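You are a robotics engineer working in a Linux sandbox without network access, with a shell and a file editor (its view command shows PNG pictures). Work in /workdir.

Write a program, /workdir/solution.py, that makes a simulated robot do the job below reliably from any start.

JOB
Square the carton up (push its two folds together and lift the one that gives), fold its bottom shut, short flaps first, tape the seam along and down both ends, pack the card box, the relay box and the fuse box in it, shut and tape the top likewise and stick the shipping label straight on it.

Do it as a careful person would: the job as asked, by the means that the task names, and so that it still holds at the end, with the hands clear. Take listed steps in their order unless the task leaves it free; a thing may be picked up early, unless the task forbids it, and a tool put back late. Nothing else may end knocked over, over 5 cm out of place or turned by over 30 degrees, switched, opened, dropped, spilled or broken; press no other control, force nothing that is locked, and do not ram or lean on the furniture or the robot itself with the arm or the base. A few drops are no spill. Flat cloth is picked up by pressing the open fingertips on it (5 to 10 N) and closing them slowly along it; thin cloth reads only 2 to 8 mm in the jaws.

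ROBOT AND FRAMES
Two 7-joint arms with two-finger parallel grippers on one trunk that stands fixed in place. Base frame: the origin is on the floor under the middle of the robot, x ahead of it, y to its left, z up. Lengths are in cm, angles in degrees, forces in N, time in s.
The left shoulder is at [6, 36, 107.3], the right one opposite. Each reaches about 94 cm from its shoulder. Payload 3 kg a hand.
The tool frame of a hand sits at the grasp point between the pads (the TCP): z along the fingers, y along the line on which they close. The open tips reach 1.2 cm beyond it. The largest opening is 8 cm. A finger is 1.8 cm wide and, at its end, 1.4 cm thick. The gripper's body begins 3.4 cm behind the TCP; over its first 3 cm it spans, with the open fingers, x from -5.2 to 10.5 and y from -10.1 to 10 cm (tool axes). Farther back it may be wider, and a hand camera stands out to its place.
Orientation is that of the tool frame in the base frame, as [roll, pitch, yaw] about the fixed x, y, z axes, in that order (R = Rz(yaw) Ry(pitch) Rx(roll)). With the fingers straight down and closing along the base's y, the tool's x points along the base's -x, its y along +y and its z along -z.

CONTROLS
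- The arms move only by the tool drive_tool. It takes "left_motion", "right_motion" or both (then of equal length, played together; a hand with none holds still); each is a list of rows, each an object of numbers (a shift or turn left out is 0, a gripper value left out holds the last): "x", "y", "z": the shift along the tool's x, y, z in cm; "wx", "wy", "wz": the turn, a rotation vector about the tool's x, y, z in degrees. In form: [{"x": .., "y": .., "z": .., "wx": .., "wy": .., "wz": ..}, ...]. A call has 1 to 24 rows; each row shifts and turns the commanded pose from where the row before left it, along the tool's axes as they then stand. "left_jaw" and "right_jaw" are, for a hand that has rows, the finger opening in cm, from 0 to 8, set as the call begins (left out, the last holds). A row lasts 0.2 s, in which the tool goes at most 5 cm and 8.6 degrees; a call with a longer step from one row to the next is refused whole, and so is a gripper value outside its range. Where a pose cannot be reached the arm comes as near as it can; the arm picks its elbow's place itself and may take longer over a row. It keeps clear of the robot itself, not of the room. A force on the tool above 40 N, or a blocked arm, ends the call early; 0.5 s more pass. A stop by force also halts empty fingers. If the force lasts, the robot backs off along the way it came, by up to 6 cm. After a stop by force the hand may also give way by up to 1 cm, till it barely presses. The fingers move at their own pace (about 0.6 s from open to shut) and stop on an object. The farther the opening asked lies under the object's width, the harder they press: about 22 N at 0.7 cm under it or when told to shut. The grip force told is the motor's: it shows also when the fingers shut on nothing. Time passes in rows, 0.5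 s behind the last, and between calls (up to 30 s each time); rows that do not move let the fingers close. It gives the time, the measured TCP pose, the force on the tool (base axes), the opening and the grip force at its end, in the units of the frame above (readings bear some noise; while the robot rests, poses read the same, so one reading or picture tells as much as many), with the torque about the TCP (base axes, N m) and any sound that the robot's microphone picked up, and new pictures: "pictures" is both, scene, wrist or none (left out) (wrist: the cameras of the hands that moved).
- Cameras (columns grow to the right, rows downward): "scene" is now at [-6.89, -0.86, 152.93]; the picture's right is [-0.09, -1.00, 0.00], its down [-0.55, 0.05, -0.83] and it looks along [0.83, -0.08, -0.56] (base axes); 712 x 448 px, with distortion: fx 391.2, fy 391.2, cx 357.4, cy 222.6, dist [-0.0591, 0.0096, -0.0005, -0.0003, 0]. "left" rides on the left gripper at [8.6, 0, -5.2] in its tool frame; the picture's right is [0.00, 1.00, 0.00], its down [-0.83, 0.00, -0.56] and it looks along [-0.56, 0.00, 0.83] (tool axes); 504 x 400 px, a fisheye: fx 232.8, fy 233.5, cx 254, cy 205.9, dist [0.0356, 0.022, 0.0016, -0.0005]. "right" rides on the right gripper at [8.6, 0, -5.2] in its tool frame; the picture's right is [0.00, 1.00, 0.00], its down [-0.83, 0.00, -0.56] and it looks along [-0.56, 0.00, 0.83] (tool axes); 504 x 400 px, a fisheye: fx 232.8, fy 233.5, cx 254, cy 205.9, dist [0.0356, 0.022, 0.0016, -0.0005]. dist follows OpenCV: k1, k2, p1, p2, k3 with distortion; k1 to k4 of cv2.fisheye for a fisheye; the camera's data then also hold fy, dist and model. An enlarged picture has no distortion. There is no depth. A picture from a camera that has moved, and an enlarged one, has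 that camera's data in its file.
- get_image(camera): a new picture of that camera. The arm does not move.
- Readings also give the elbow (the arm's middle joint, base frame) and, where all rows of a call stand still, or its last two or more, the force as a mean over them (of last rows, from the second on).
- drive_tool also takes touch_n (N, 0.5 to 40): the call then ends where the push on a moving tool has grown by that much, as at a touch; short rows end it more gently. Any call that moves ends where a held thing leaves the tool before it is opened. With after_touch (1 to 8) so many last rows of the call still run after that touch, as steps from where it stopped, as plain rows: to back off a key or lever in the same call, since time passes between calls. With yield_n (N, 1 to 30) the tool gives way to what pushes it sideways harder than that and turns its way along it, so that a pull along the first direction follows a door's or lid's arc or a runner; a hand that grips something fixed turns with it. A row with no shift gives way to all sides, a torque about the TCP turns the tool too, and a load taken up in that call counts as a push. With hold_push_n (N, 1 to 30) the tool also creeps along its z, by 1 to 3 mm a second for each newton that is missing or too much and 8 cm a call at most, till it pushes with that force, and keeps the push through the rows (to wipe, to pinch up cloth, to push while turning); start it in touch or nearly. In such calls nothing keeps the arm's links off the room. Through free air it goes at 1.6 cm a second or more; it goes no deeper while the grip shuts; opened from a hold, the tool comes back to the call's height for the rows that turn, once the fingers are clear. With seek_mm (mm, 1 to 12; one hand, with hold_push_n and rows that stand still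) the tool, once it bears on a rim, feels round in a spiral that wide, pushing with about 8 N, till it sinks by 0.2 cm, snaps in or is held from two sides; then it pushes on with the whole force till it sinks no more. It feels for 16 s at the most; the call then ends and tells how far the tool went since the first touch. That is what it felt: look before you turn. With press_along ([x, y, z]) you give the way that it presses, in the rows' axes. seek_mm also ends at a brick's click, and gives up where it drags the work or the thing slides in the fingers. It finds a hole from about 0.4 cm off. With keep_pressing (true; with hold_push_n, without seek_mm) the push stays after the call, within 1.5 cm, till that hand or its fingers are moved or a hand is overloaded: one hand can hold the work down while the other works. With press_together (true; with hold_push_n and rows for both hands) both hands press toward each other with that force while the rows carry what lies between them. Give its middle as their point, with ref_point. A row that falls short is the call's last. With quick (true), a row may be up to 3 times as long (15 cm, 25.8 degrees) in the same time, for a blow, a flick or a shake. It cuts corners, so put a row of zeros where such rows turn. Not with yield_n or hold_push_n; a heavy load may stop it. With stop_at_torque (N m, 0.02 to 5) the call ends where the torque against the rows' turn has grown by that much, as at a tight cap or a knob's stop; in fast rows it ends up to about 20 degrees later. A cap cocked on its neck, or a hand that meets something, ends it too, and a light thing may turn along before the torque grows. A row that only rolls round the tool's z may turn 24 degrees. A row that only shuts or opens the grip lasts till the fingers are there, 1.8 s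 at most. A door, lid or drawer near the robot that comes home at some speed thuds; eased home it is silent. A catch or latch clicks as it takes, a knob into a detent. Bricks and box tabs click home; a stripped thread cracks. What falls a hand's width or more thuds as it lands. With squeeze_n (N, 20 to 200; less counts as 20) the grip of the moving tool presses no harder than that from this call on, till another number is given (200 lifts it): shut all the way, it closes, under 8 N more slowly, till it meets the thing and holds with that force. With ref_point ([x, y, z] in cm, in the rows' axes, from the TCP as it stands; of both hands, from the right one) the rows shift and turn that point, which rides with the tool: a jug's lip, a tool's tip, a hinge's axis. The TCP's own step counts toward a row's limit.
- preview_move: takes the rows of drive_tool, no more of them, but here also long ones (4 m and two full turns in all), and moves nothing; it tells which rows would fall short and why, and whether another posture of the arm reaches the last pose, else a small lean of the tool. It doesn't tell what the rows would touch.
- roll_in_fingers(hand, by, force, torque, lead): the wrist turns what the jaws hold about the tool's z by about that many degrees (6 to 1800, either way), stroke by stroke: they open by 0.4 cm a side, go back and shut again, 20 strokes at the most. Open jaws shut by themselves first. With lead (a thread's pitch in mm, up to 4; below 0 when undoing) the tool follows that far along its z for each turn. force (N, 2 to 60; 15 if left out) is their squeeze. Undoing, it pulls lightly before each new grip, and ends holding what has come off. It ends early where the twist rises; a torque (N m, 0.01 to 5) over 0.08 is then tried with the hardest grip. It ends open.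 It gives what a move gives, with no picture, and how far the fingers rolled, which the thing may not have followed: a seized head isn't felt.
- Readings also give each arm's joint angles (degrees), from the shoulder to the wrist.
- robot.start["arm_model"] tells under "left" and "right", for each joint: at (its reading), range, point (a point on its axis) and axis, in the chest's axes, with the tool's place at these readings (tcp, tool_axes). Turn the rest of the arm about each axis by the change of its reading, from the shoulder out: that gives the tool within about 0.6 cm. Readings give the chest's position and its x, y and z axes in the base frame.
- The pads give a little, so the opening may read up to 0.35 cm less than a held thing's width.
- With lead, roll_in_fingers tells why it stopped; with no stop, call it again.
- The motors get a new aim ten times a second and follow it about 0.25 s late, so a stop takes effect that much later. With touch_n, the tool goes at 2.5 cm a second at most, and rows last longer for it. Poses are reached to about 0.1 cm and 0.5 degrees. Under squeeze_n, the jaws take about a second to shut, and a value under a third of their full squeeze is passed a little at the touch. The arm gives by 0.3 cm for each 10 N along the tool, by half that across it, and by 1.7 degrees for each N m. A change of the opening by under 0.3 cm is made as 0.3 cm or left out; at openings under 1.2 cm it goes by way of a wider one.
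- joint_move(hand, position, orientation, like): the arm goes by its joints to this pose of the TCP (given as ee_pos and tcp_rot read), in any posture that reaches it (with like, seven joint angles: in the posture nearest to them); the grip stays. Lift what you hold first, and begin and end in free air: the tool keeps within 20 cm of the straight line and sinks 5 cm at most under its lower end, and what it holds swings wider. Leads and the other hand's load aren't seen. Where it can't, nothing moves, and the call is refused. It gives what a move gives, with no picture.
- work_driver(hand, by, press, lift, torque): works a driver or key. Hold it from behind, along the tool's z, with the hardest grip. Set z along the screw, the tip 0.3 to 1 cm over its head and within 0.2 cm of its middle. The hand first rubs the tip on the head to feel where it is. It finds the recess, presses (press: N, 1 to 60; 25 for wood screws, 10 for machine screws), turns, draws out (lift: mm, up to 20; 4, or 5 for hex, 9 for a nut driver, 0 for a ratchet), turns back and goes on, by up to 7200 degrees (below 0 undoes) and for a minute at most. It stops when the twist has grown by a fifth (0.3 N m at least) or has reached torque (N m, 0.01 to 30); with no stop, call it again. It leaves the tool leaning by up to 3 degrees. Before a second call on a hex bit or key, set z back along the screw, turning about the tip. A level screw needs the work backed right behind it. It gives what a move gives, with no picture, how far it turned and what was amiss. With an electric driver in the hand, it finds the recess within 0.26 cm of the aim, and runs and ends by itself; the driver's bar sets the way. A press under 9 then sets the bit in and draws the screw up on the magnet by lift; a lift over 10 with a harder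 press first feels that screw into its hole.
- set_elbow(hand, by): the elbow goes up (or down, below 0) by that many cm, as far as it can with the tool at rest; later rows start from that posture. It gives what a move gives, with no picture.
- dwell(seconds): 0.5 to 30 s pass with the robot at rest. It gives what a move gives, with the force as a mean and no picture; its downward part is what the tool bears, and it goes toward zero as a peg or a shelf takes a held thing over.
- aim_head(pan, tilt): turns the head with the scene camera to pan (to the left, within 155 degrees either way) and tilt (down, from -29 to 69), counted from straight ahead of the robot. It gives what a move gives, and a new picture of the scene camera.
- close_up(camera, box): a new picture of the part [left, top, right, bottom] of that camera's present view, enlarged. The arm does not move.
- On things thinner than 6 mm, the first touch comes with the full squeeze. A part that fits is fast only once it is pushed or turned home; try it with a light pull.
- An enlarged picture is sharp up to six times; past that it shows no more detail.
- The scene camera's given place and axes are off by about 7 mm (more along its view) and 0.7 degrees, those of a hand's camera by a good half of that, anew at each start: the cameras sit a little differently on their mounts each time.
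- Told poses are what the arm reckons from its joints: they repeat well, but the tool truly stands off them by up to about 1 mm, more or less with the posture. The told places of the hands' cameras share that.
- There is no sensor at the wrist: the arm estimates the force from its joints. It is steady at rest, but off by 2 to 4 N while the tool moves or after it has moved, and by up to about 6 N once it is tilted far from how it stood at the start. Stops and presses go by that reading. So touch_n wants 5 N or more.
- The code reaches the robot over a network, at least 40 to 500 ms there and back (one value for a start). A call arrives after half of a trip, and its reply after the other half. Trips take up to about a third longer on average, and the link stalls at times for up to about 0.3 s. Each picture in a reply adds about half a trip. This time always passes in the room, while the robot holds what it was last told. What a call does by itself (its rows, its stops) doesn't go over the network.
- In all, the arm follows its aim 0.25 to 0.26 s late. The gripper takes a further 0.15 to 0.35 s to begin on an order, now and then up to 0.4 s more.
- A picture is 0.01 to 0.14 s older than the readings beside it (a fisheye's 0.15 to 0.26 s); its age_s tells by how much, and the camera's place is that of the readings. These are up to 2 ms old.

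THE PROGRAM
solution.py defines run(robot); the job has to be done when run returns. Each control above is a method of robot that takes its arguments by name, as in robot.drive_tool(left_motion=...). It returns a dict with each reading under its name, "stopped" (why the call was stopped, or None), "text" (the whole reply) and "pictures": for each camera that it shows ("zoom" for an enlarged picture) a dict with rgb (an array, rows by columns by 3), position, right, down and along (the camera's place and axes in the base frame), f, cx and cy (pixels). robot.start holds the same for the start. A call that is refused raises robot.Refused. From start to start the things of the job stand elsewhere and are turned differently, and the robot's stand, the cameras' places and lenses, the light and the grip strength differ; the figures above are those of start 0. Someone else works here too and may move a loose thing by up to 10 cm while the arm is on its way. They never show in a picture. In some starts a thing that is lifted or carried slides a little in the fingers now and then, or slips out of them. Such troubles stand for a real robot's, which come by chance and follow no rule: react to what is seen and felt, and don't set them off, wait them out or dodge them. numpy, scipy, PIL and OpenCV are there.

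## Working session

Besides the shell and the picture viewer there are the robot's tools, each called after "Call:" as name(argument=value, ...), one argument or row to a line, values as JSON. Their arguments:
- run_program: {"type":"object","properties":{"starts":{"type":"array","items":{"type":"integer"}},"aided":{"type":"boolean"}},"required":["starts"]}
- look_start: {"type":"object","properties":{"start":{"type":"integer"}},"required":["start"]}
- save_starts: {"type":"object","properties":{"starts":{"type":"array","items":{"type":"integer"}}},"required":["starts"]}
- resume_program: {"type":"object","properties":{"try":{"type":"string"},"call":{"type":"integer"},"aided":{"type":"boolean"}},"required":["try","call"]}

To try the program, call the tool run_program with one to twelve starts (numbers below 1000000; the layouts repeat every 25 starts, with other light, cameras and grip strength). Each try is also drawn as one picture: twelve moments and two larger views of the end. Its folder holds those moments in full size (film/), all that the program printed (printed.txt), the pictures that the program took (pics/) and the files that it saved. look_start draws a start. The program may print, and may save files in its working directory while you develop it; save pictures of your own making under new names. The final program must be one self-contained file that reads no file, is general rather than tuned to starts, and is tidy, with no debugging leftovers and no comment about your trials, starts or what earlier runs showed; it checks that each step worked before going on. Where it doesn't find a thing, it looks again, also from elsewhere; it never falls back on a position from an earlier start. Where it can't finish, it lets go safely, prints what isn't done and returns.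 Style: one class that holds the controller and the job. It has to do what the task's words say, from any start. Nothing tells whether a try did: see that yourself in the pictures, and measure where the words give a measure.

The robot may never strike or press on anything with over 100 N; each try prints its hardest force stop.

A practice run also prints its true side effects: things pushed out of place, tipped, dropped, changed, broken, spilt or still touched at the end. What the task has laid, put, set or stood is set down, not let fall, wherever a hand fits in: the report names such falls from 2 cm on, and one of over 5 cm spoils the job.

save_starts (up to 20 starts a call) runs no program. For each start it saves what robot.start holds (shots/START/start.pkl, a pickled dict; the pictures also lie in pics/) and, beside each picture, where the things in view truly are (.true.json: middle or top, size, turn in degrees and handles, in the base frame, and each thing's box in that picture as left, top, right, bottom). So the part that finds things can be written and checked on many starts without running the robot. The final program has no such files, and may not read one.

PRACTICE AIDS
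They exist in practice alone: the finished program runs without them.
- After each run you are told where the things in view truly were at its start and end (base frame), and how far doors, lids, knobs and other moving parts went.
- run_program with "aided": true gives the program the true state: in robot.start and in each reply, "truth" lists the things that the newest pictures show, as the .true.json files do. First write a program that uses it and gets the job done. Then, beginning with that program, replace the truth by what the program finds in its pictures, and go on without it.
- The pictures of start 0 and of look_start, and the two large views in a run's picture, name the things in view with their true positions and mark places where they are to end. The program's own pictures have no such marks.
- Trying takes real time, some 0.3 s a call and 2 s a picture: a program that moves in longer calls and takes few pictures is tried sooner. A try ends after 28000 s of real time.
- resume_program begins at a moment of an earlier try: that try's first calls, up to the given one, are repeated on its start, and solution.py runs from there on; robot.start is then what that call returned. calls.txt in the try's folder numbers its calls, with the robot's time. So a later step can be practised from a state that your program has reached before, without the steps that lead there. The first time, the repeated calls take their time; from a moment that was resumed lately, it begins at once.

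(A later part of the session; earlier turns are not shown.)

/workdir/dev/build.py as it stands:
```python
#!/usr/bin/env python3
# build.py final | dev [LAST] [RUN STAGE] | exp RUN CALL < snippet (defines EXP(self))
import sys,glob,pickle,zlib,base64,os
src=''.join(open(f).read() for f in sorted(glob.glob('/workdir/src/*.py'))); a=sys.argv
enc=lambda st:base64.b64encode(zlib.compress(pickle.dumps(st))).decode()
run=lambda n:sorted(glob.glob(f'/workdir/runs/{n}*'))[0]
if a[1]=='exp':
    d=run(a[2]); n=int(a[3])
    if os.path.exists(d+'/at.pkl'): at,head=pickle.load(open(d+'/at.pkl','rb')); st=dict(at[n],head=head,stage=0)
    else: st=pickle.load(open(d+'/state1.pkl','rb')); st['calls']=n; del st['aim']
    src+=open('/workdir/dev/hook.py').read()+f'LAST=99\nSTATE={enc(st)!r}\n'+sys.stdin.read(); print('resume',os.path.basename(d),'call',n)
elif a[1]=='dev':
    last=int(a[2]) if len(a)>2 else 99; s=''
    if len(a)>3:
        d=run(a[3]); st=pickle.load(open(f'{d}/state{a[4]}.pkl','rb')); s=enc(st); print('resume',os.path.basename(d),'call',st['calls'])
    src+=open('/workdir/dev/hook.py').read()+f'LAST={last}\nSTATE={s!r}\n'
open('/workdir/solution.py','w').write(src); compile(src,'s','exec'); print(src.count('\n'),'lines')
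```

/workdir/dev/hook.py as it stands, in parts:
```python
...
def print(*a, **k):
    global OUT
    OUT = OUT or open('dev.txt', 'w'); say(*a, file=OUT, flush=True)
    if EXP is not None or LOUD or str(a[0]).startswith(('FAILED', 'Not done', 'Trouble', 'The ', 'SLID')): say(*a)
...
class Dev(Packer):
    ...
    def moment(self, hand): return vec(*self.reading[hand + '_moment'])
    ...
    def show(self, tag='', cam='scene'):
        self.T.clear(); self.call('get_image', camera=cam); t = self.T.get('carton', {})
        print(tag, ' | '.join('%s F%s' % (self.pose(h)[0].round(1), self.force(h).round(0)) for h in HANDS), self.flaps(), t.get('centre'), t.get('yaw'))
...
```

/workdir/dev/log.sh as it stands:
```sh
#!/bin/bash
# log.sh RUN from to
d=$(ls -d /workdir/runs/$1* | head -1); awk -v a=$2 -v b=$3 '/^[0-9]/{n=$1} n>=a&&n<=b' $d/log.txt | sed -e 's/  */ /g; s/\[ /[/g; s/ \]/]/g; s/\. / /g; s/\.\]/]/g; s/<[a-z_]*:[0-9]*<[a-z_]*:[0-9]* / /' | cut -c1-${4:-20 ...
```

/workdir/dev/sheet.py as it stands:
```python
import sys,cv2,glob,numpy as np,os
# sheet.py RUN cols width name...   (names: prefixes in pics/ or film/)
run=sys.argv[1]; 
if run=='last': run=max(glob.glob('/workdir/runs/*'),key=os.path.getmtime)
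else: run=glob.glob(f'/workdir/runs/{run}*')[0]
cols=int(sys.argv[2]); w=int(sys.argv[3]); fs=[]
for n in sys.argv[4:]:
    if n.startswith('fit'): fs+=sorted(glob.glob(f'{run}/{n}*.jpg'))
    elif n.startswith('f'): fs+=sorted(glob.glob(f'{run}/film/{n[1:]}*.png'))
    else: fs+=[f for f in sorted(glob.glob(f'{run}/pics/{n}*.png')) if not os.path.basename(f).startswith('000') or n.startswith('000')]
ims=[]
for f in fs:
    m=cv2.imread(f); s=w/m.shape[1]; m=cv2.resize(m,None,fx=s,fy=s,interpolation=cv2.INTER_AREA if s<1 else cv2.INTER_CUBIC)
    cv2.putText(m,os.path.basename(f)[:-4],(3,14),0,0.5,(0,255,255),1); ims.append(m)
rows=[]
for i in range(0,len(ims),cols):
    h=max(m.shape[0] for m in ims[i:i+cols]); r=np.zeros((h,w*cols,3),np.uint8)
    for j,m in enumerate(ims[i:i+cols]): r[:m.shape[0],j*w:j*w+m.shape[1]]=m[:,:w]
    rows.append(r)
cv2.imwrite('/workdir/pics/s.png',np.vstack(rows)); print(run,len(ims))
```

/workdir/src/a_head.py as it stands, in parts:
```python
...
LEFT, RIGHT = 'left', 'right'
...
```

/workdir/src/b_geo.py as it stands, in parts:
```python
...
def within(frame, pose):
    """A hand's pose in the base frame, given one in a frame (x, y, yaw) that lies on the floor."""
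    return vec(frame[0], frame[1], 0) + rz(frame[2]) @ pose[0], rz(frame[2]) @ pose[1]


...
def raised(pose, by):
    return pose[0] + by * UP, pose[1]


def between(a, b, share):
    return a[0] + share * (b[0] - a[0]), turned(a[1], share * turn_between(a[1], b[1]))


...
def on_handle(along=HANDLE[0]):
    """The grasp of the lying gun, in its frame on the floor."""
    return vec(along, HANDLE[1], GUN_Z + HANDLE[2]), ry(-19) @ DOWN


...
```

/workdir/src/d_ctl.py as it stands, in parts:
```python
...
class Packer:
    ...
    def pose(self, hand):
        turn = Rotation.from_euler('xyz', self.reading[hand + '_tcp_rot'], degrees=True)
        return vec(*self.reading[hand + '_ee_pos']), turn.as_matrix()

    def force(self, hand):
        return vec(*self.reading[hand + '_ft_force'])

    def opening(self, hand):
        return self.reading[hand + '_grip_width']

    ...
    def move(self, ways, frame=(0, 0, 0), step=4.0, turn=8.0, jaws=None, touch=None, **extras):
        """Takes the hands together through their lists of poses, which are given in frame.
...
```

```bash
cd /workdir && ls runs/083_start5/pics/*.png | tail -42 | xargs -n1 basename | tr '\n' ' '
```

```text
453_right.png 458_scene.png 460_left.png 461_scene.png 462_scene.png 463_scene.png 464_scene.png 465_scene.png 466_scene.png 467_scene.png 474_scene.png 475_scene.png 476_scene.png 477_scene.png 478_scene.png 479_scene.png 484_scene.png 485_scene.png 486_scene.png 487_scene.png 488_scene.png 496_right.png 499_zoom.png 500_zoom.png 503_right.png 506_right.png 509_right.png 513_left.png 516_left.png 520_left.png 522_scene.png 529_right.png 532_zoom.png 533_zoom.png 536_right.png 539_right.png 542_right.png 546_left.png 549_left.png 552_left.png 554_scene.png 558_scene.png 
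```

```bash
cd /workdir && python3 dev/sheet.py 083_start5 3 500 485_ 486_ 487_ 488_ 496_ 499_
```

```text
/workdir/runs/083_start5 6
```

View /workdir/pics/s.png

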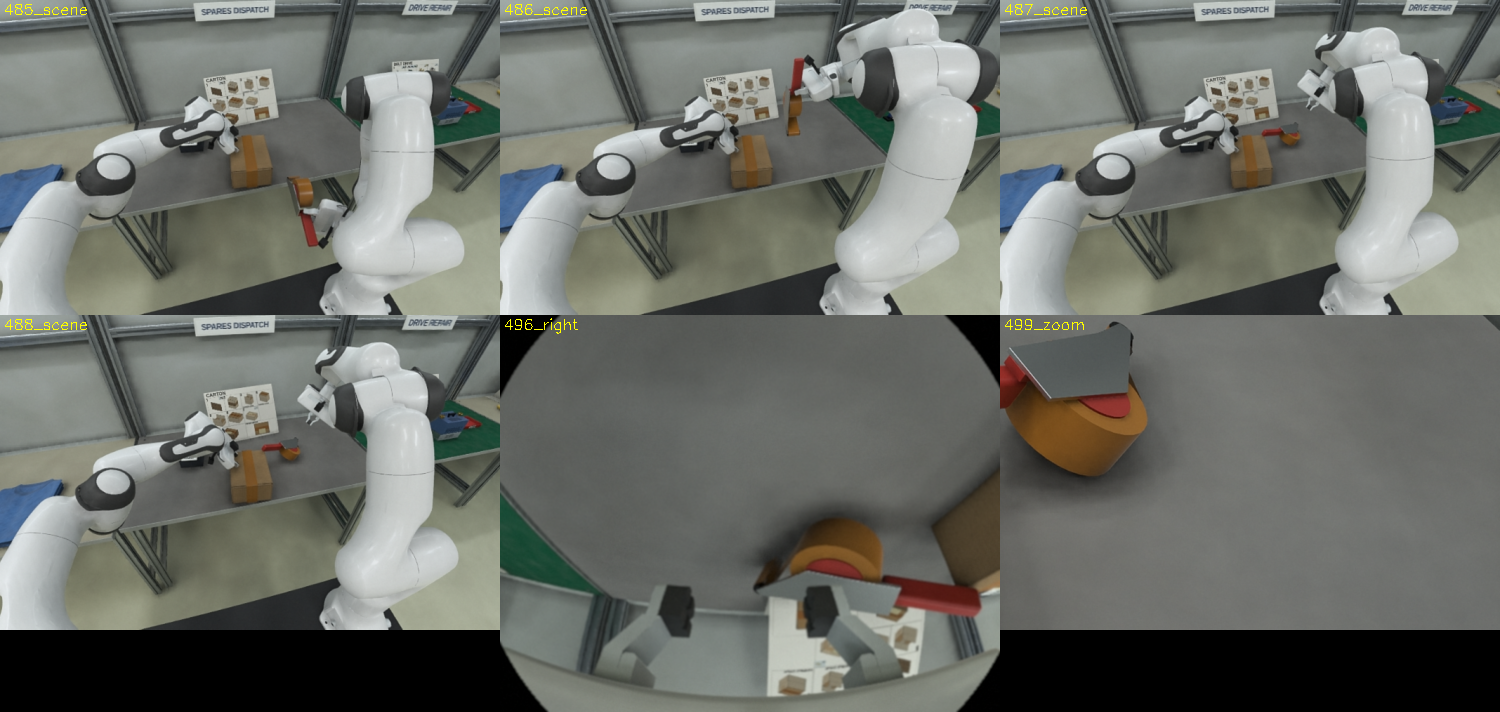

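```bash
cd /workdir
python3 dev/build.py exp 083_start5 448 <<'E'
def EXP(self):
    gun = self.things['gun']
    self.gun()
    self.move({RIGHT: [raised(on_handle(), 14), raised(on_handle(), 3)]}, gun, step=3)
    self.gun()
    self.move({RIGHT: [on_handle()]}, gun, step=0.7, touch=10)
    self.show()
E
```

```text
resume 083_start5 call 448
1525 lines
```

Call:
resume_program(
  try="083_start5",
  call=448,
  aided=true,
)

```text
start 5: the program ran to its end; ended at 917 s after 3 calls; force stops 0; side effects: none; picture: runs/084_start5/film.png
truly, at the start (base frame, cm): card box middle [66.8, 21.0, 75.8], turned -10.0 degrees; carton inside top [68.2, -12.3, 82.8], turned -107.0 degrees; relay box middle [70.1, 12.0, 75.4], turned 1.0 degrees; fuse box middle [92.4, 18.1, 75.6], turned -4.0 degrees; shipping label middle [89.2, 6.0, 81.5], turned -98.0 degrees; carton back wall middle [67.5, -29.9, 75.2], turned to 178.0 degrees (shut 90.0, open 0.0); carton back bottom flap middle [58.5, -27.2, 75.2], turned to 0.0 degrees (shut 90.0, open 0.0); carton right bottom flap middle [57.9, -30.6, 74.5], turned to -0.0 degrees (shut 90.0, open 0.0); carton back top flap middle [76.5, -32.6, 75.2], turned to 0.0 degrees (shut 90.0, open 0.0); carton front bottom flap middle [63.4, -10.9, 74.2], turned to 0.0 degrees (shut 90.0, open 0.0); carton left wall middle [73.4, -10.3, 74.9], turned to 2.0 degrees (shut 90.0, open 0.0); carton left bottom flap middle [64.8, -7.7, 74.9], turned to 0.0 degrees (shut 90.0, open 0.0); carton front top flap middle [81.4, -16.4, 74.2], turned to 0.0 degrees (shut 90.0, open 0.0); carton left top flap middle [82.0, -12.9, 74.9], turned to 0.0 degrees (shut 90.0, open 0.0); red tape gun middle [76.7, -56.0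, 76.9], turned 9.0 degrees
truly, at the end (base frame, cm): carton middle [69.2, -11.5, 79.2], turned -8.0 degrees; card box middle [59.1, -19.0, 76.5], turned -96.0 degrees; carton inside top [68.1, -20.1, 74.8], turned -8.0 degrees; relay box middle [67.4, -20.1, 75.8], turned -97.0 degrees; fuse box middle [67.0, -20.1, 78.8], turned -96.0 degrees; shipping label middle [89.2, 6.0, 81.5], turned -98.0 degrees; carton front top flap middle [68.6, -15.8, 84.3], turned to 90.3 degrees (shut 90.0, open 0.0); carton right top flap middle [76.1, -21.3, 83.9], turned to 90.0 degrees (shut 90.0, open 0.0); carton back top flap middle [67.9, -24.5, 84.3], turned to 90.2 degrees (shut 90.0, open 0.0); carton front bottom flap middle [68.6, -15.8, 74.2], turned to 90.0 degrees (shut 90.0, open 0.0); carton right bottom flap middle [76.1, -21.3, 74.5], turned to 89.8 degrees (shut 90.0, open 0.0); carton left top flap middle [60.5, -19.0, 83.9], turned to 90.0 degrees (shut 90.0, open 0.0); carton back bottom flap middle [67.9, -24.5, 74.2], turned to 90.0 degrees (shut 90.0, open 0.0); carton back wall middle [67.4, -28.8, 79.2], turned to 91.6 degrees (shut 90.0, open 0.0); carton left bottom flap middle [60.5, -19.0, 74.5], turned to 89.8 degrees (shut 90.0, open 0.0); carton left wall middle [56.2, -18.5, 79.2], turned to 88.4 degrees (shut 90.0, open 0.0)
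truly, parts that move: carton back wall turns from 90 (shut) to 0 (open) degrees: 178 at the start, 46.1 to 178 on the way, 91.6 at the end; carton back bottom flap turns from 90 (shut) to 0 (open) degrees: 0 at the start, -0.1 to 90.3 on the way, 90 at the end; carton right bottom flap turns from 90 (shut) to 0 (open) degrees: -0 at the start, -0 to 163.3 on the way, 89.8 at the end; carton back top flap turns from 90 (shut) to 0 (open) degrees: 0 at the start, -90.7 to 90.3 on the way, 90.2 at the end; carton front bottom flap turns from 90 (shut) to 0 (open) degrees: 0 at the start, 0 to 90.3 on the way, 90 at the end; carton left wall turns from 90 (shut) to 0 (open) degrees: 2 at the start, 2 to 133.9 on the way, 88.4 at the end; carton left bottom flap turns from 90 (shut) to 0 (open) degrees: 0 at the start, 0 to 170.5 on the way, 89.8 at the end; carton front top flap turns from 90 (shut) to 0 (open) degrees: 0 at the start, -90.6 to 90.3 on the way, 90.3 at the end
   gun centre off [-0.22 -0.    0.  ] handle [-0.2   0.01 -0.09]
  #450 EXP:1522 stopped in row 9 (right hand): the held thing left the tool; the commanded pose is now the measured one
FAILED exp RuntimeError('stopped in row 9 (right hand): the held thing left the tool; the commanded pose is now the measured one') [('work', 1489), ('<lambda>', 1482), ('EXP', 1522), ('move', 585)]
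bw=92 fb=90 rb=90 bb=90 lb=90 lw=88 ft=90 bt=90 lt=90
end at stage 12
```

```bash
cd /workdir && python3 dev/build.py exp 083_start5 448 <<'E'
def EXP(self):
    gun = self.things['gun']
    a, b = self.aim[RIGHT], within(gun, raised(on_handle(), 14))
    self.gun()
    for i in range(1, 13):
        self.move({RIGHT: [between(a, b, i / 12)]}, step=3)
        print(i, self.pose(RIGHT)[0].round(1), self.opening(RIGHT), self.reading['right_finger_force'], self.force(RIGHT), self.moment(RIGHT), self.heard)
        self.gun()
    self.show()
E
```

```text
resume 083_start5 call 448
1527 lines
```

Call:
resume_program(
  try="083_start5",
  call=448,
  aided=true,
)

```text
start 5: the program ran to its end; ended at 935 s after 26 calls; force stops 0; side effects: sp carton front top is still touched; sp gun is still touched; picture: runs/085_start5/film.png
truly, at the start (base frame, cm): card box middle [66.8, 21.0, 75.8], turned -10.0 degrees; carton inside top [68.2, -12.3, 82.8], turned -107.0 degrees; relay box middle [70.1, 12.0, 75.4], turned 1.0 degrees; fuse box middle [92.4, 18.1, 75.6], turned -4.0 degrees; shipping label middle [89.2, 6.0, 81.5], turned -98.0 degrees; carton back wall middle [67.5, -29.9, 75.2], turned to 178.0 degrees (shut 90.0, open 0.0); carton back bottom flap middle [58.5, -27.2, 75.2], turned to 0.0 degrees (shut 90.0, open 0.0); carton right bottom flap middle [57.9, -30.6, 74.5], turned to -0.0 degrees (shut 90.0, open 0.0); carton back top flap middle [76.5, -32.6, 75.2], turned to 0.0 degrees (shut 90.0, open 0.0); carton front bottom flap middle [63.4, -10.9, 74.2], turned to 0.0 degrees (shut 90.0, open 0.0); carton left wall middle [73.4, -10.3, 74.9], turned to 2.0 degrees (shut 90.0, open 0.0); carton left bottom flap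 middle [64.8, -7.7, 74.9], turned to 0.0 degrees (shut 90.0, open 0.0); carton front top flap middle [81.4, -16.4, 74.2], turned to 0.0 degrees (shut 90.0, open 0.0); carton left top flap middle [82.0, -12.9, 74.9], turned to 0.0 degrees (shut 90.0, open 0.0); red tape gun middle [76.7, -56.0, 76.9], turned 9.0 degrees
truly, at the end (base frame, cm): carton middle [69.2, -11.4, 79.2], turned -7.0 degrees; carton inside top [68.1, -20.0, 74.8], turned -7.0 degrees; shipping label middle [89.2, 6.0, 81.5], turned -98.0 degrees; carton front top flap middle [68.6, -15.7, 84.3], turned to 90.2 degrees (shut 90.0, open 0.0); red tape gun middle [76.8, -55.9, 91.0], turned 8.0 degrees; carton back top flap middle [68.0, -24.4, 84.3], turned to 90.1 degrees (shut 90.0, open 0.0); carton right wall middle [80.4, -21.6, 79.2], turned to 88.4 degrees (shut 90.0, open 0.0); carton front bottom flap middle [68.6, -15.7, 74.2], turned to 90.0 degrees (shut 90.0, open 0.0); carton left top flap middle [60.5, -18.9, 83.9], turned to 90.0 degrees (shut 90.0, open 0.0); carton back wall middle [67.4, -28.7, 79.2], turned to 91.6 degrees (shut 90.0, open 0.0); carton left wall middle [56.2, -18.5, 79.2], turned to 88.4 degrees (shut 90.0, open 0.0); label feeder middle [91.8, 5.7, 77.7], turned -98.0 degrees; leaflet middle [115.0, -27.3, 87.3], turned -83.0 degrees
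truly, parts that move: carton back wall turns from 90 (shut) to 0 (open) degrees: 178 at the start, 91.6 to 178 on the way, 91.6 at the end; carton back bottom flap turns from 90 (shut) to 0 (open) degrees: 0 at the start, 0 to 0 on the way, 0 at the end; carton right bottom flap turns from 90 (shut) to 0 (open) degrees: -0 at the start, -0 to -0 on the way, -0 at the end; carton back top flap turns from 90 (shut) to 0 (open) degrees: 0 at the start, 0 to 90.2 on the way, 90.1 at the end; carton front bottom flap turns from 90 (shut) to 0 (open) degrees: 0 at the start, 0 to 90 on the way, 90 at the end; carton left wall turns from 90 (shut) to 0 (open) degrees: 2 at the start, 2 to 88.4 on the way, 88.4 at the end; carton left bottom flap turns from 90 (shut) to 0 (open) degrees: 0 at the start, 0 to 0 on the way, 0 at the end; carton front top flap turns from 90 (shut) to 0 (open) degrees: 0 at the start, 0 to 90.3 on the way, 90.2 at the end
   gun centre off [-0.22 -0.    0.  ] handle [-0.2   0.01 -0.09]
1 [ 66.6 -39.8 111.7] 2.2 29.3 [-0.8  0.7 -5.1] [ 0.4  -0.09  0.21] 
   gun centre off [-0.17 -0.01 -0.  ] handle [-0.21 -0.04 -0.1 ]
2 [ 67.2 -41.5 109.9] 2.2 28.6 [-0.4  1.  -5.2] [ 0.45 -0.06  0.38] 
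   gun centre off [-0.19 -0.03 -0.07] handle [-0.2  -0.07 -0.17]
3 [ 67.9 -43.2 107.9] 2.2 28.5 [-0.6  0.8 -5.2] [0.44 0.08 0.36] 
   gun centre off [-0.21  0.01 -0.02] handle [-0.21 -0.02 -0.04]
4 [ 68.5 -44.9 106.2] 2.2 29.0 [-0.1  0.9 -4.7] [0.39 0.37 0.19] 
   gun centre off [-0.12  0.05 -0.04] handle [-0.22  0.01 -0.17]
5 [ 69.1 -46.4 104.2] 2.2 29.4 [-0.5  0.9 -4.6] [0.13 0.08 0.16] 
   gun centre off [-0.18  0.07  0.04] handle [-0.19 -0.07 -0.07]
6 [ 69.6 -48.2 102.3] 2.2 28.9 [-0.4  0.5 -5.3] [0.23 0.26 0.31] 
   gun centre off [-0.24  0.12  0.1 ] handle [-0.28  0.03 -0.04]
7 [ 70.3 -49.8 100.5] 2.2 28.9 [-0.6  0.7 -4.3] [0.07 0.22 0.27] 
   gun centre off [-0.27 -0.05  0.08] handle [-0.25 -0.08 -0.06]
8 [ 70.8 -51.5  98.6] 2.2 28.9 [-1.3  0.2 -3.7] [0.14 0.31 0.14] 
   gun centre off [-0.15  0.12 -0.  ] handle [-0.09  0.07 -0.1 ]
9 [ 71.4 -53.1  96.8] 2.2 28.8 [ 0.6  0.8 -4.5] [0.18 0.25 0.27] 
   gun centre off [-0.18  0.07 -0.01] handle [-0.2  -0.05 -0.06]
10 [ 72.1 -54.8  94.9] 2.2 29.2 [-0.2  1.2 -4.2] [0.08 0.04 0.21] 
   gun centre off [-0.16  0.02  0.09] handle [-0.22 -0.02 -0.06]
11 [ 72.6 -56.5  93.1] 2.2 28.9 [-0.3  1.1 -4.3] [-0.01  0.25  0.07] 
   gun centre off [-0.12 -0.02  0.06] handle [-0.05 -0.07 -0.06]
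12 [ 73.3 -58.2  91.2] 2.2 28.9 [ 0.2  0.8 -2.8] [-0.13  0.15  0.08] 
   gun centre off [-0.21  0.09 -0.  ] handle [-0.19  0.05 -0.06]
 [ 73.3 -14.8  86. ] F[-2.  0.  7.] | [ 73.3 -58.2  91.2] F[ 0.  1. -3.] bw=92 fb=90 lw=88 rw=88 ft=90 bt=90 lt=90 [69.2, -11.4, 79.2] -7.0
== 0 exp: call 474 t 934 real 55 bw=92 fb=90 lw=88 rw=88 ft=90 bt=90 lt=90
end at stage 1
```

```bash
cd /workdir
python3 dev/sheet.py 083_start5 3 500 500_ 503_ 506_ 509_ 513_ 532_; cat dev/vt.py | head -40
```

```text
/workdir/runs/083_start5 6
import sys; sys.path.insert(0,'/workdir/dev')
import sv,time,pickle,glob,json
exec(''.join(open('/workdir/src/'+f).read() for f in ('a_head.py','b_geo.py','c_vis.py')))
np.set_printoptions(precision=2,suppress=True,linewidth=200)
ZERO={c:np.zeros(6) for c in ('scene',LEFT,RIGHT)}
def mkview(k,cam,mounts=ZERO,cast=None,fingers=True):
    v=dict(k,camera=cam,axes=Rotation.from_matrix(np.column_stack([k['right'],k['down'],k['along']])).as_matrix())
    im=cv2.GaussianBlur(np.float32(k['rgb']),(0,0),.7)
    if k.get('model')=='fisheye':
        r,c=np.indices(im.shape[:2]); im[(np.hypot(c-k['cx'],r-k['cy'])>255)|((r>262)&fingers)]=np.nan
    v['image']=im; v['grey']=table_grey(v,mounts,cast); v['image']=im/np.float32(v['grey']); return v
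def draw(v,mounts,shapes,scale=1):
    m=cv2.resize(v['rgb'],None,fx=scale,fy=scale,interpolation=cv2.INTER_CUBIC); eye=eye_of(v,mounts)[0]
    for parts in shapes:
        n,p,ax=edge_points(parts,.5); P=points_of(parts,n,p); nr=unit(np.cross(parts[n,:,ax],P-eye)); k=pierced(parts,eye,P+.01*nr)!=pierced(parts,eye,P-.01*nr)
        for a,b in zip(*pixels(v,mounts,P[k])):
            if abs(a)<3000 and abs(b)<3000: cv2.circle(m,(int(((a+.5)*scale-.5)*8),int(((b+.5)*scale-.5)*8)),5,(0,255,0),-1,cv2.LINE_AA,3)
    return m
def sheet(ims,cols,w):
    ims=[cv2.resize(m,None,fx=w/m.shape[1],fy=w/m.shape[1],interpolation=cv2.INTER_AREA) for m in ims]; rows=[]
    for i in range(0,len(ims),cols):
        r=np.zeros((max(m.shape[0] for m in ims[i:i+cols]),w*cols,3),np.uint8)
        for j,m in enumerate(ims[i:i+cols]): r[:m.shape[0],j*w:j*w+m.shape[1]]=m[:,:w]
        rows.append(r)
    sv.save(np.vstack(rows))
def true_poses(T):
    o={n:vec(*T[n]['centre'][:2],T[n]['yaw']) for n in BOXES if n in T}
    if 'carton inside' in T: t=T['carton inside']; o['flat']=vec(*(vec(*t['top'])+4.45*rz(t['yaw'])[:,1])[:2],t['yaw']+90)
    if 'carton' in T: t=T['carton']; o['flat']=vec(*t['centre'][:2],t['yaw']+90)
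    if 'shipping label' in T: t=T['shipping label']; o['label']=vec(*t['centre'][:2],t['yaw']+90)
    if 'red tape gun' in T: t=T['red tape gun']; o['gun']=vec(*t['centre'][:2],t['yaw'])
    return o
LOOKS={'flat':(lying_carton,'brown',((58,86),(-42,-4)),range(-35,36,5)),
 'label':(lambda p:sheet_parts(LABEL,p,TABLE+7.5),'white',((72,100),(-16,26)),range(-50,51,10)),
 'gun':(red_gun_parts,'red',((62,98),(-86,-42)),range(-50,61,10)),
 'card box':(lambda p:box_parts('card box',p),'black',((54,98),(-20,42)),range(0,180,10)),
 'relay box':(lambda p:sheet_parts(BOXES['relay box'],p,TABLE+2.8),'white',((54,98),(-20,42)),range(0,180,10)),
 'fuse box':(lambda p:box_parts('fuse box',p),'yellow',((54,98),(-20,42)),range(0,180,10))}
```

View /workdir/pics/s.png

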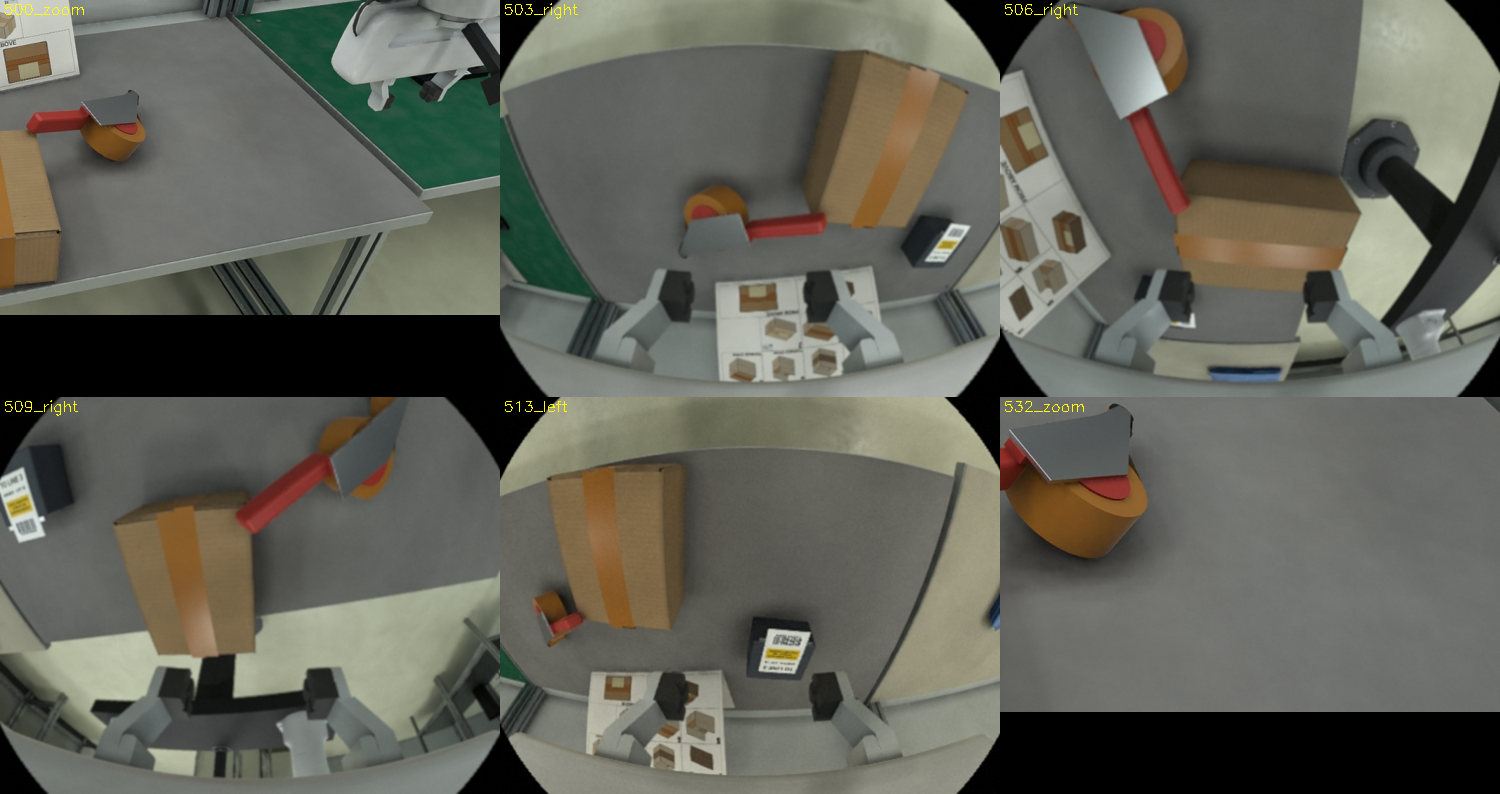

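```bash
cd /workdir
dev/log.sh 083_start2 60 143 170 | grep -v "^[0-9]* j\|reach:" | head -70; grep "fit carton\|search" runs/083_start2/dev.txt | head -20
```

```text
69 d slide_flat:953 l [76 -3.8 79.4] F[0 0 0] M[-0.1, -0.13, -0.4] w0.00 q[24 61 7 69 -2 33 -80] | r [63.3 -47.1 79.4] F[2 -0 -1] M[0.13, 0.19, -0.04] w0.00 q[0 32 -7 125
70 d slide_flat:954 l [76 -3.8 75.8] F[0 0 2] M[-0.01, -0.05, -0.32] w0.00 q[24 66 7 66 -2 32 -80] | r [63.3 -47.2 75.7] F[2 0 -1] M[0.09, 0.21, 0.03] w0.00 q[-3 37 -3 12
71 d press:650 l [75.7 -4.8 75.8] F[-1 0 2] M[0.03, -0.13, -0.24] w0.00 q[25 67 7 65 -2 32 -79] | r [63.6 -46.1 75.8] F[1 -0 -1] M[0.07, 0.01, -0.09] w0.00 q[-2 37 -3 122
72 d press:650 l [75.7 -4.9 75.7] F[1 7 1] M[-0.09, -0.04, -0.22] w0.00 q[25 67 7 65 -3 32 -78] | r [63.6 -46.1 75.8] F[-1 -6 -1] M[-0.06, 0.1, -0.19] w0.00 q[-1 37 -4 12
73 d press:650 l [75.8 -4.9 75.7] F[3 9 2] M[-0.07, -0.16, -0.18] w0.00 q[25 67 7 64 -3 33 -78] | r [63.7 -46.1 75.8] F[-2 -8 -1] M[-0.07, 0.1, -0.16] w0.00 q[-1 37 -4 12
74 d slide_flat:957 l [60.3 -3.2 75.8] F[0 7 3] M[0.06, -0.23, -0.28] w0.00 q[41 45 -5 109 1 9 -55] | r [60.2 -45.8 75.8] F[3 -5 -1] M[0.11, 0.37, -0.13] w0.00 q[-12 34 5
75 d slide_flat:958 l [60.1 -1.9 75.7] F[1 2 2] M[0.02, -0.06, -0.25] w0.00 q[39 44 -4 111 1 8 -56] | r [60.1 -47 75.7] F[2 2 -0] M[-0.15, 0.22, -0.17] w0.00 q[-12 34 4 1
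76 d slide_flat:960 l [60.1 -2 86.7] F[-0 -0 0] M[-0.06, -0.04, -0.19] w0.00 q[41 30 -6 115 2 18 -56] | r [60.1 -47 86.7] F[2 0 -2] M[0.02, 0.18, -0.1] w0.00 q[-3 17 -7 1
97 d slide_flat:953 l [64.9 -1.7 79.4] F[0 1 1] M[-0.34, -0.14, -0.22] w0.00 q[28 44 4 103 -13 16 -48] | r [65.3 -46.8 79.4] F[1 0 -2] M[0.09, 0.13, -0.07] w0.00 q[-8 33 
98 d slide_flat:954 l [64.8 -1.7 75.7] F[-2 1 2] M[-0.08, -0.16, -0.15] w0.00 q[29 49 3 101 -14 14 -48] | r [65.3 -46.8 75.7] F[1 0 -1] M[0.04, 0.09, -0.01] w0.00 q[-11 3
99 d press:650 l [64.8 -2.7 75.8] F[2 1 1] M[-0.35, 0.07, -0.39] w0.00 q[30 49 3 100 -13 15 -47] | r [65.4 -45.9 75.8] F[1 -0 -2] M[0.08, 0.11, -0.01] w0.00 q[-10 38 3 11
100 d press:650 l [64.9 -2.8 75.7] F[-0 6 2] M[-0.12, 0.04, -0.29] w0.00 q[30 49 3 99 -13 15 -47] | r [65.3 -45.8 75.8] F[2 -6 -2] M[0.09, 0.11, -0.12] w0.00 q[-10 38 3 1
101 d press:650 l [65 -2.8 75.7] F[-1 9 3] M[-0.01, 0.04, -0.19] w0.00 q[30 50 3 99 -13 15 -47] | r [65.3 -45.8 75.9] F[1 -9 -2] M[-0.01, 0.15, -0.14] w0.00 q[-10 38 3 11
102 d press:650 l [65 -2.8 75.7] F[-2 10 4] M[0.03, 0.01, -0.24] w0.00 q[30 50 3 99 -13 15 -46] | r [65.3 -45.8 75.8] F[1 -10 -2] M[0.0, 0.15, -0.15] w0.00 q[-10 38 3 119
103 d slide_flat:957 l [63.3 -3 75.6] F[0 13 1] M[0.14, -0.23, -0.3] w0.00 q[31 48 2 102 -14 14 -45] | r [63.1 -45.9 75.8] F[2 -11 -1] M[0.15, 0.24, -0.04] w0.00 q[-12 36
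104 d slide_flat:958 l [63.1 -2 75.8] F[-1 1 2] M[-0.06, -0.15, -0.3] w0.00 q[30 47 3 105 -14 12 -46] | r [63.2 -47 75.7] F[1 1 -2] M[0.04, 0.11, -0.04] w0.00 q[-12 36 4 
105 d slide_flat:960 l [63.1 -2 86.7] F[1 1 1] M[-0.09, -0.06, -0.3] w0.00 q[27 33 7 109 -13 22 -48] | r [63.1 -47 86.7] F[2 0 -3] M[0.13, 0.18, -0.15] w0.00 q[-6 21 -4 1
126 d slide_flat:953 l [64.4 -1.9 79.5] F[0 0 2] M[0.08, -0.22, -0.26] w0.00 q[26 44 7 104 -19 17 -42] | r [65.5 -46.9 79.4] F[-0 -1 -2] M[0.24, 0.0, -0.04] w0.00 q[-8 33
127 d slide_flat:954 l [64.5 -1.8 75.7] F[0 -0 1] M[-0.07, 0.08, -0.38] w0.00 q[26 48 5 101 -20 14 -42] | r [65.5 -46.9 75.8] F[2 1 0] M[0.05, 0.28, 0.12] w0.00 q[-10 39 
128 d press:650 l [64.4 -2.8 75.7] F[-1 0 1] M[-0.11, -0.07, -0.33] w0.00 q[27 49 5 100 -20 15 -41] | r [65.5 -45.9 75.7] F[2 1 -2] M[0.08, 0.13, -0.02] w0.00 q[-10 38 2 
129 d press:650 l [64.6 -2.9 75.7] F[0 7 1] M[-0.08, -0.01, -0.37] w0.00 q[28 49 5 100 -20 15 -41] | r [65.5 -45.9 75.8] F[2 -6 -2] M[-0.02, 0.17, -0.11] w0.00 q[-9 38 2 
130 d press:650 l [64.6 -2.9 75.7] F[0 11 2] M[-0.06, -0.02, -0.41] w0.00 q[28 49 5 99 -20 15 -41] | r [65.5 -45.9 75.8] F[2 -9 -2] M[-0.08, 0.16, -0.11] w0.00 q[-9 38 2 
131 d slide_flat:957 l [63.3 -3 75.6] F[1 10 1] M[0.03, -0.02, -0.16] w0.00 q[28 48 5 102 -20 14 -40] | r [63.2 -45.9 75.8] F[2 -8 -0] M[0.09, 0.14, -0.09] w0.00 q[-11 36
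132 d slide_flat:958 l [63.2 -2 75.8] F[-2 1 0] M[-0.12, -0.28, -0.28] w0.00 q[27 47 6 104 -21 13 -41] | r [63.1 -47 75.7] F[0 1 -2] M[0.04, 0.2, -0.11] w0.00 q[-12 36 4 
133 d slide_flat:960 l [63.1 -2 86.7] F[-0 2 -0] M[-0.17, -0.27, -0.47] w0.00 q[22 34 11 109 -18 22 -44] | r [63.1 -47 86.7] F[0 0 -4] M[0.12, 0.05, -0.1] w0.00 q[-6 21 -
   search [ 74.8 -18.2 -15. ] 0.90
   search [ 75.2 -18.6 -15. ] 0.90
   search [86.4  7.2 10. ] 0.74
   search [ 74.  -59.2  10. ] 0.86
   search [72.6 20.  20. ] 0.78
   search [67.   8.4  0. ] 0.77
   search [ 67.   2. 350.] 0.48
   search [67.4  0.4 10. ] 0.52
   fit carton l+r [ 75.2 -18.2 -16.4] 1.00 err [-0.   0.1 -0.4]
   fit carton l+r [ 65.3 -15.8   0.5] 1.00 err [ 0.   0.  -0.5]
   fit carton l+r [ 65.3 -15.8   0.6] 1.00 err [-0.   0.  -0.4]
   fit carton l+r [ 65.1 -15.9   1.2] 1.00 err [0.  0.  0.2]
   fit carton l+r [ 65.1 -15.9   1.3] 1.00 err [-0.   0.   0.3]
   fit carton l+r [ 64.9 -15.9   1.2] 1.00 err [0.  0.  0.2]
   fit carton l+r [ 64.9 -15.8   1.3] 1.00 err [0.  0.1 0.3]
   fit carton l+r [ 64.7 -16.    1.5] 1.00 err [ 0.1  0.1 -0.5]
   fit carton l+r [ 64.7 -16.    1.5] 1.00 err [ 0.1  0.1 -0.5]
   fit carton l+r [ 64.7 -16.    1. ] 1.00 err [0.1 0.1 0. ]
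   fit carton s [ 67.7 -19.9  90.1  89.3   2.6   0.5   0.    0.9] 0.95 err [0.  0.1 0.1]
   fit carton l+r [ 67.7 -19.9  90.3  89.3   0.    2.    0.    2. ] 0.91 err [-0.   0.1  0.3]
```

```bash
cd /workdir && grep -v "^   fit\|^   flap\|^   search" runs/083_start16/dev.txt | cut -c1-230 | tail -22; grep -h "lay_tape:117[67]" runs/083_start16/log.txt | cut -c1-200; dev/log.sh 083_start2 444 449; dev/log.sh 083_start7 1 999 | grep "pack_boxes:125[79]"
```

```text
  #437 lay_tape:1176<tape:1125 ['left hand out of reach, approached as far as the arm can: row 11 (row 11: the arm is stretched; short by 0.6 cm and 1.0 degrees)']
  #438 lay_tape:1177<tape:1125 ['left hand out of reach, approached as far as the arm can: row 3 (row 3: the arm is stretched; short by 1.0 cm and 0.0 degrees)']
   raised #444 [('traced', 1485), ('tape', 1125), ('lay_tape', 1177), ('move', 583)]
Trouble: the left hand fell short
   at trouble bw=91 lb=90 fb=90 bb=90 rb=90 lw=89 rw=89 bt=90 ft=90 lt=90 rt=90
   slid #464 red tape gun [0.4 0.1 0.2] ['tape1125', 'lay_tape1164', 'roll1150']
  #475 lay_tape:1176<tape:1125 ['left hand out of reach, approached as far as the arm can: row 11 (row 11: the arm is stretched; short by 0.7 cm and 2.0 degrees)']
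  #476 lay_tape:1177<tape:1125 ['left hand out of reach, approached as far as the arm can: row 2 (row 2: the arm is stretched; short by 0.8 cm and 0.0 degrees)']
   slid #480 red tape gun [-0.5 -0.1 -0.1] ['traced1485', 'tape1128', 'lay_gun_back1142']
   raised #482 [('traced', 1485), ('tape', 1125), ('lay_tape', 1177), ('move', 583)]
Trouble: the left hand fell short
   at trouble bw=91 lb=90 fb=90 bb=90 rb=90 lw=89 rw=89 bt=90 ft=90 lt=90 rt=90
   slid #502 red tape gun [0.4 0.  0.3] ['tape1125', 'lay_tape1164', 'roll1150']
   slid #508 red tape gun [ 0.   0.5 -0.1] ['tape1125', 'lay_tape1167', 'roll1150']
   slid #510 red tape gun [-0.4 -0.5  0. ] ['tape1125', 'lay_tape1173', 'roll1150']
  #517 lay_tape:1176<tape:1125 ['left hand out of reach, approached as far as the arm can: row 11 (row 11: the arm is stretched; short by 0.6 cm and 1.0 degrees)']
  #518 lay_tape:1177<tape:1125 ['left hand out of reach, approached as far as the arm can: row 2 (row 2: the arm is stretched; short by 0.9 cm and 0.0 degrees)']
   raised #524 [('traced', 1485), ('tape', 1125), ('lay_tape', 1177), ('move', 583)]
Trouble: the left hand fell short
   at trouble bw=91 lb=90 fb=90 bb=90 rb=90 lw=89 rw=89 bt=90 ft=90 lt=90 rt=90
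FAILED tape the top RuntimeError('given up') [('work', 1490)]
bw=91 lb=90 fb=90 bb=90 rb=90 lw=89 rw=89 bt=90 ft=90 lt=90 rt=90
212 d lay_tape:1176<tape:1125<traced:1485 l [ 73.6 -14.8  99.4] F[ 1.  2. -1.] M[0.07, 0.08, -0.27] w7.97 q[ 28  63   6  37  29  69 -77]
213 d lay_tape:1177<tape:1125<traced:1485 l [ 73.6 -14.8  94.3] F[2. 1. 7.] M[-0.01, 0.27, -0.29] w5.98 q[ 28  65   7  42  30  63 -80]
437 d lay_tape:1176<tape:1125<traced:1485 l [ 74.4 -14.7  91.1] F[ 1.  1. -1.] M[-0.31, 0.14, -0.27] w7.99 q[ 27  77  13  25  22  68 -78]
438 d lay_tape:1177<tape:1125<traced:1485 l [ 74.3 -14.7  89.2] F[ 3.  1. -2.] M[-0.23, 0.22, -0.47] w5.99 q[ 26  77  17  28  18  65 -78]
475 d lay_tape:1176<tape:1125<traced:1485 l [ 74.4 -14.7  91.1] F[ 2.  3. -1.] M[-0.18, 0.28, -0.29] w7.99 q[ 26  73  12  32  23  65 -78]
476 d lay_tape:1177<tape:1125<traced:1485 l [ 74.4 -14.7  90. ] F[3. 1. 0.] M[0.01, 0.37, -0.22] w5.99 q[ 27  78  13  24  22  67 -78]
517 d lay_tape:1176<tape:1125<traced:1485 l [ 74.4 -14.7  91.1] F[ 4.  2. -2.] M[-0.08, 0.35, -0.25] w7.99 q[ 27  77  13  25  22  68 -78]
518 d lay_tape:1177<tape:1125<traced:1485 l [ 74.4 -14.6  90.1] F[ 1.  1. -2.] M[-0.31, 0.09, -0.22] w5.99 q[ 27  77  13  27  22  66 -78]
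444 d grip:597 r [64.6 -19.6 78.6] F[2 0 -1] M[0.06, 0.29, -0.24] w6.45 q[30 48 -16 89 5 69 -71]
445 d pack:1248 r [64.6 -19.6 83.4] F[2 0 -2] M[0.01, 0.25, -0.41] w6.42 q[30 43 -16 90 4 73 -71]
446 d pack_boxes:1257 r [68.4 -20.1 78.9] F[11 -4 26] M[0.07, 0.44, -0.14] w0.00 q[33 47 -18 94 2 53 -66]
447 d grip:597 r [68.4 -20.1 78.9] F[2 0 -0] M[-0.04, 0.23, -0.2] w7.95 q[33 47 -18 94 2 53 -66]
448 d pack_boxes:1259 r [66.3 -19.7 76.6] F[1 -3 12] M[0.23, 0.42, -0.29] w7.83 q[33 47 -18 97 2 50 -65]
 > the right forearm leant on something, up to 17 N
449 d lift:594 r [66.3 -19.6 99.8] F[2 -1 -2] M[0.1, 0.23, -0.33] w7.95 q[36 26 -21 94 -3 74 -66]
 > the right forearm leant on something, up to 13 N
331 d pack_boxes:1257 r [67.5 -20 77.3] F[0 -2 2] M[-0.16, 0.18, 0.02] w0.00 q[32 47 -17 95 1 52 -66]
333 d pack_boxes:1259 r [66.8 -19.9 77.3] F[-1 0 0] M[-0.18, 0.12, 0.2] w7.98 q[32 46 -17 97 1 51 -65]
```

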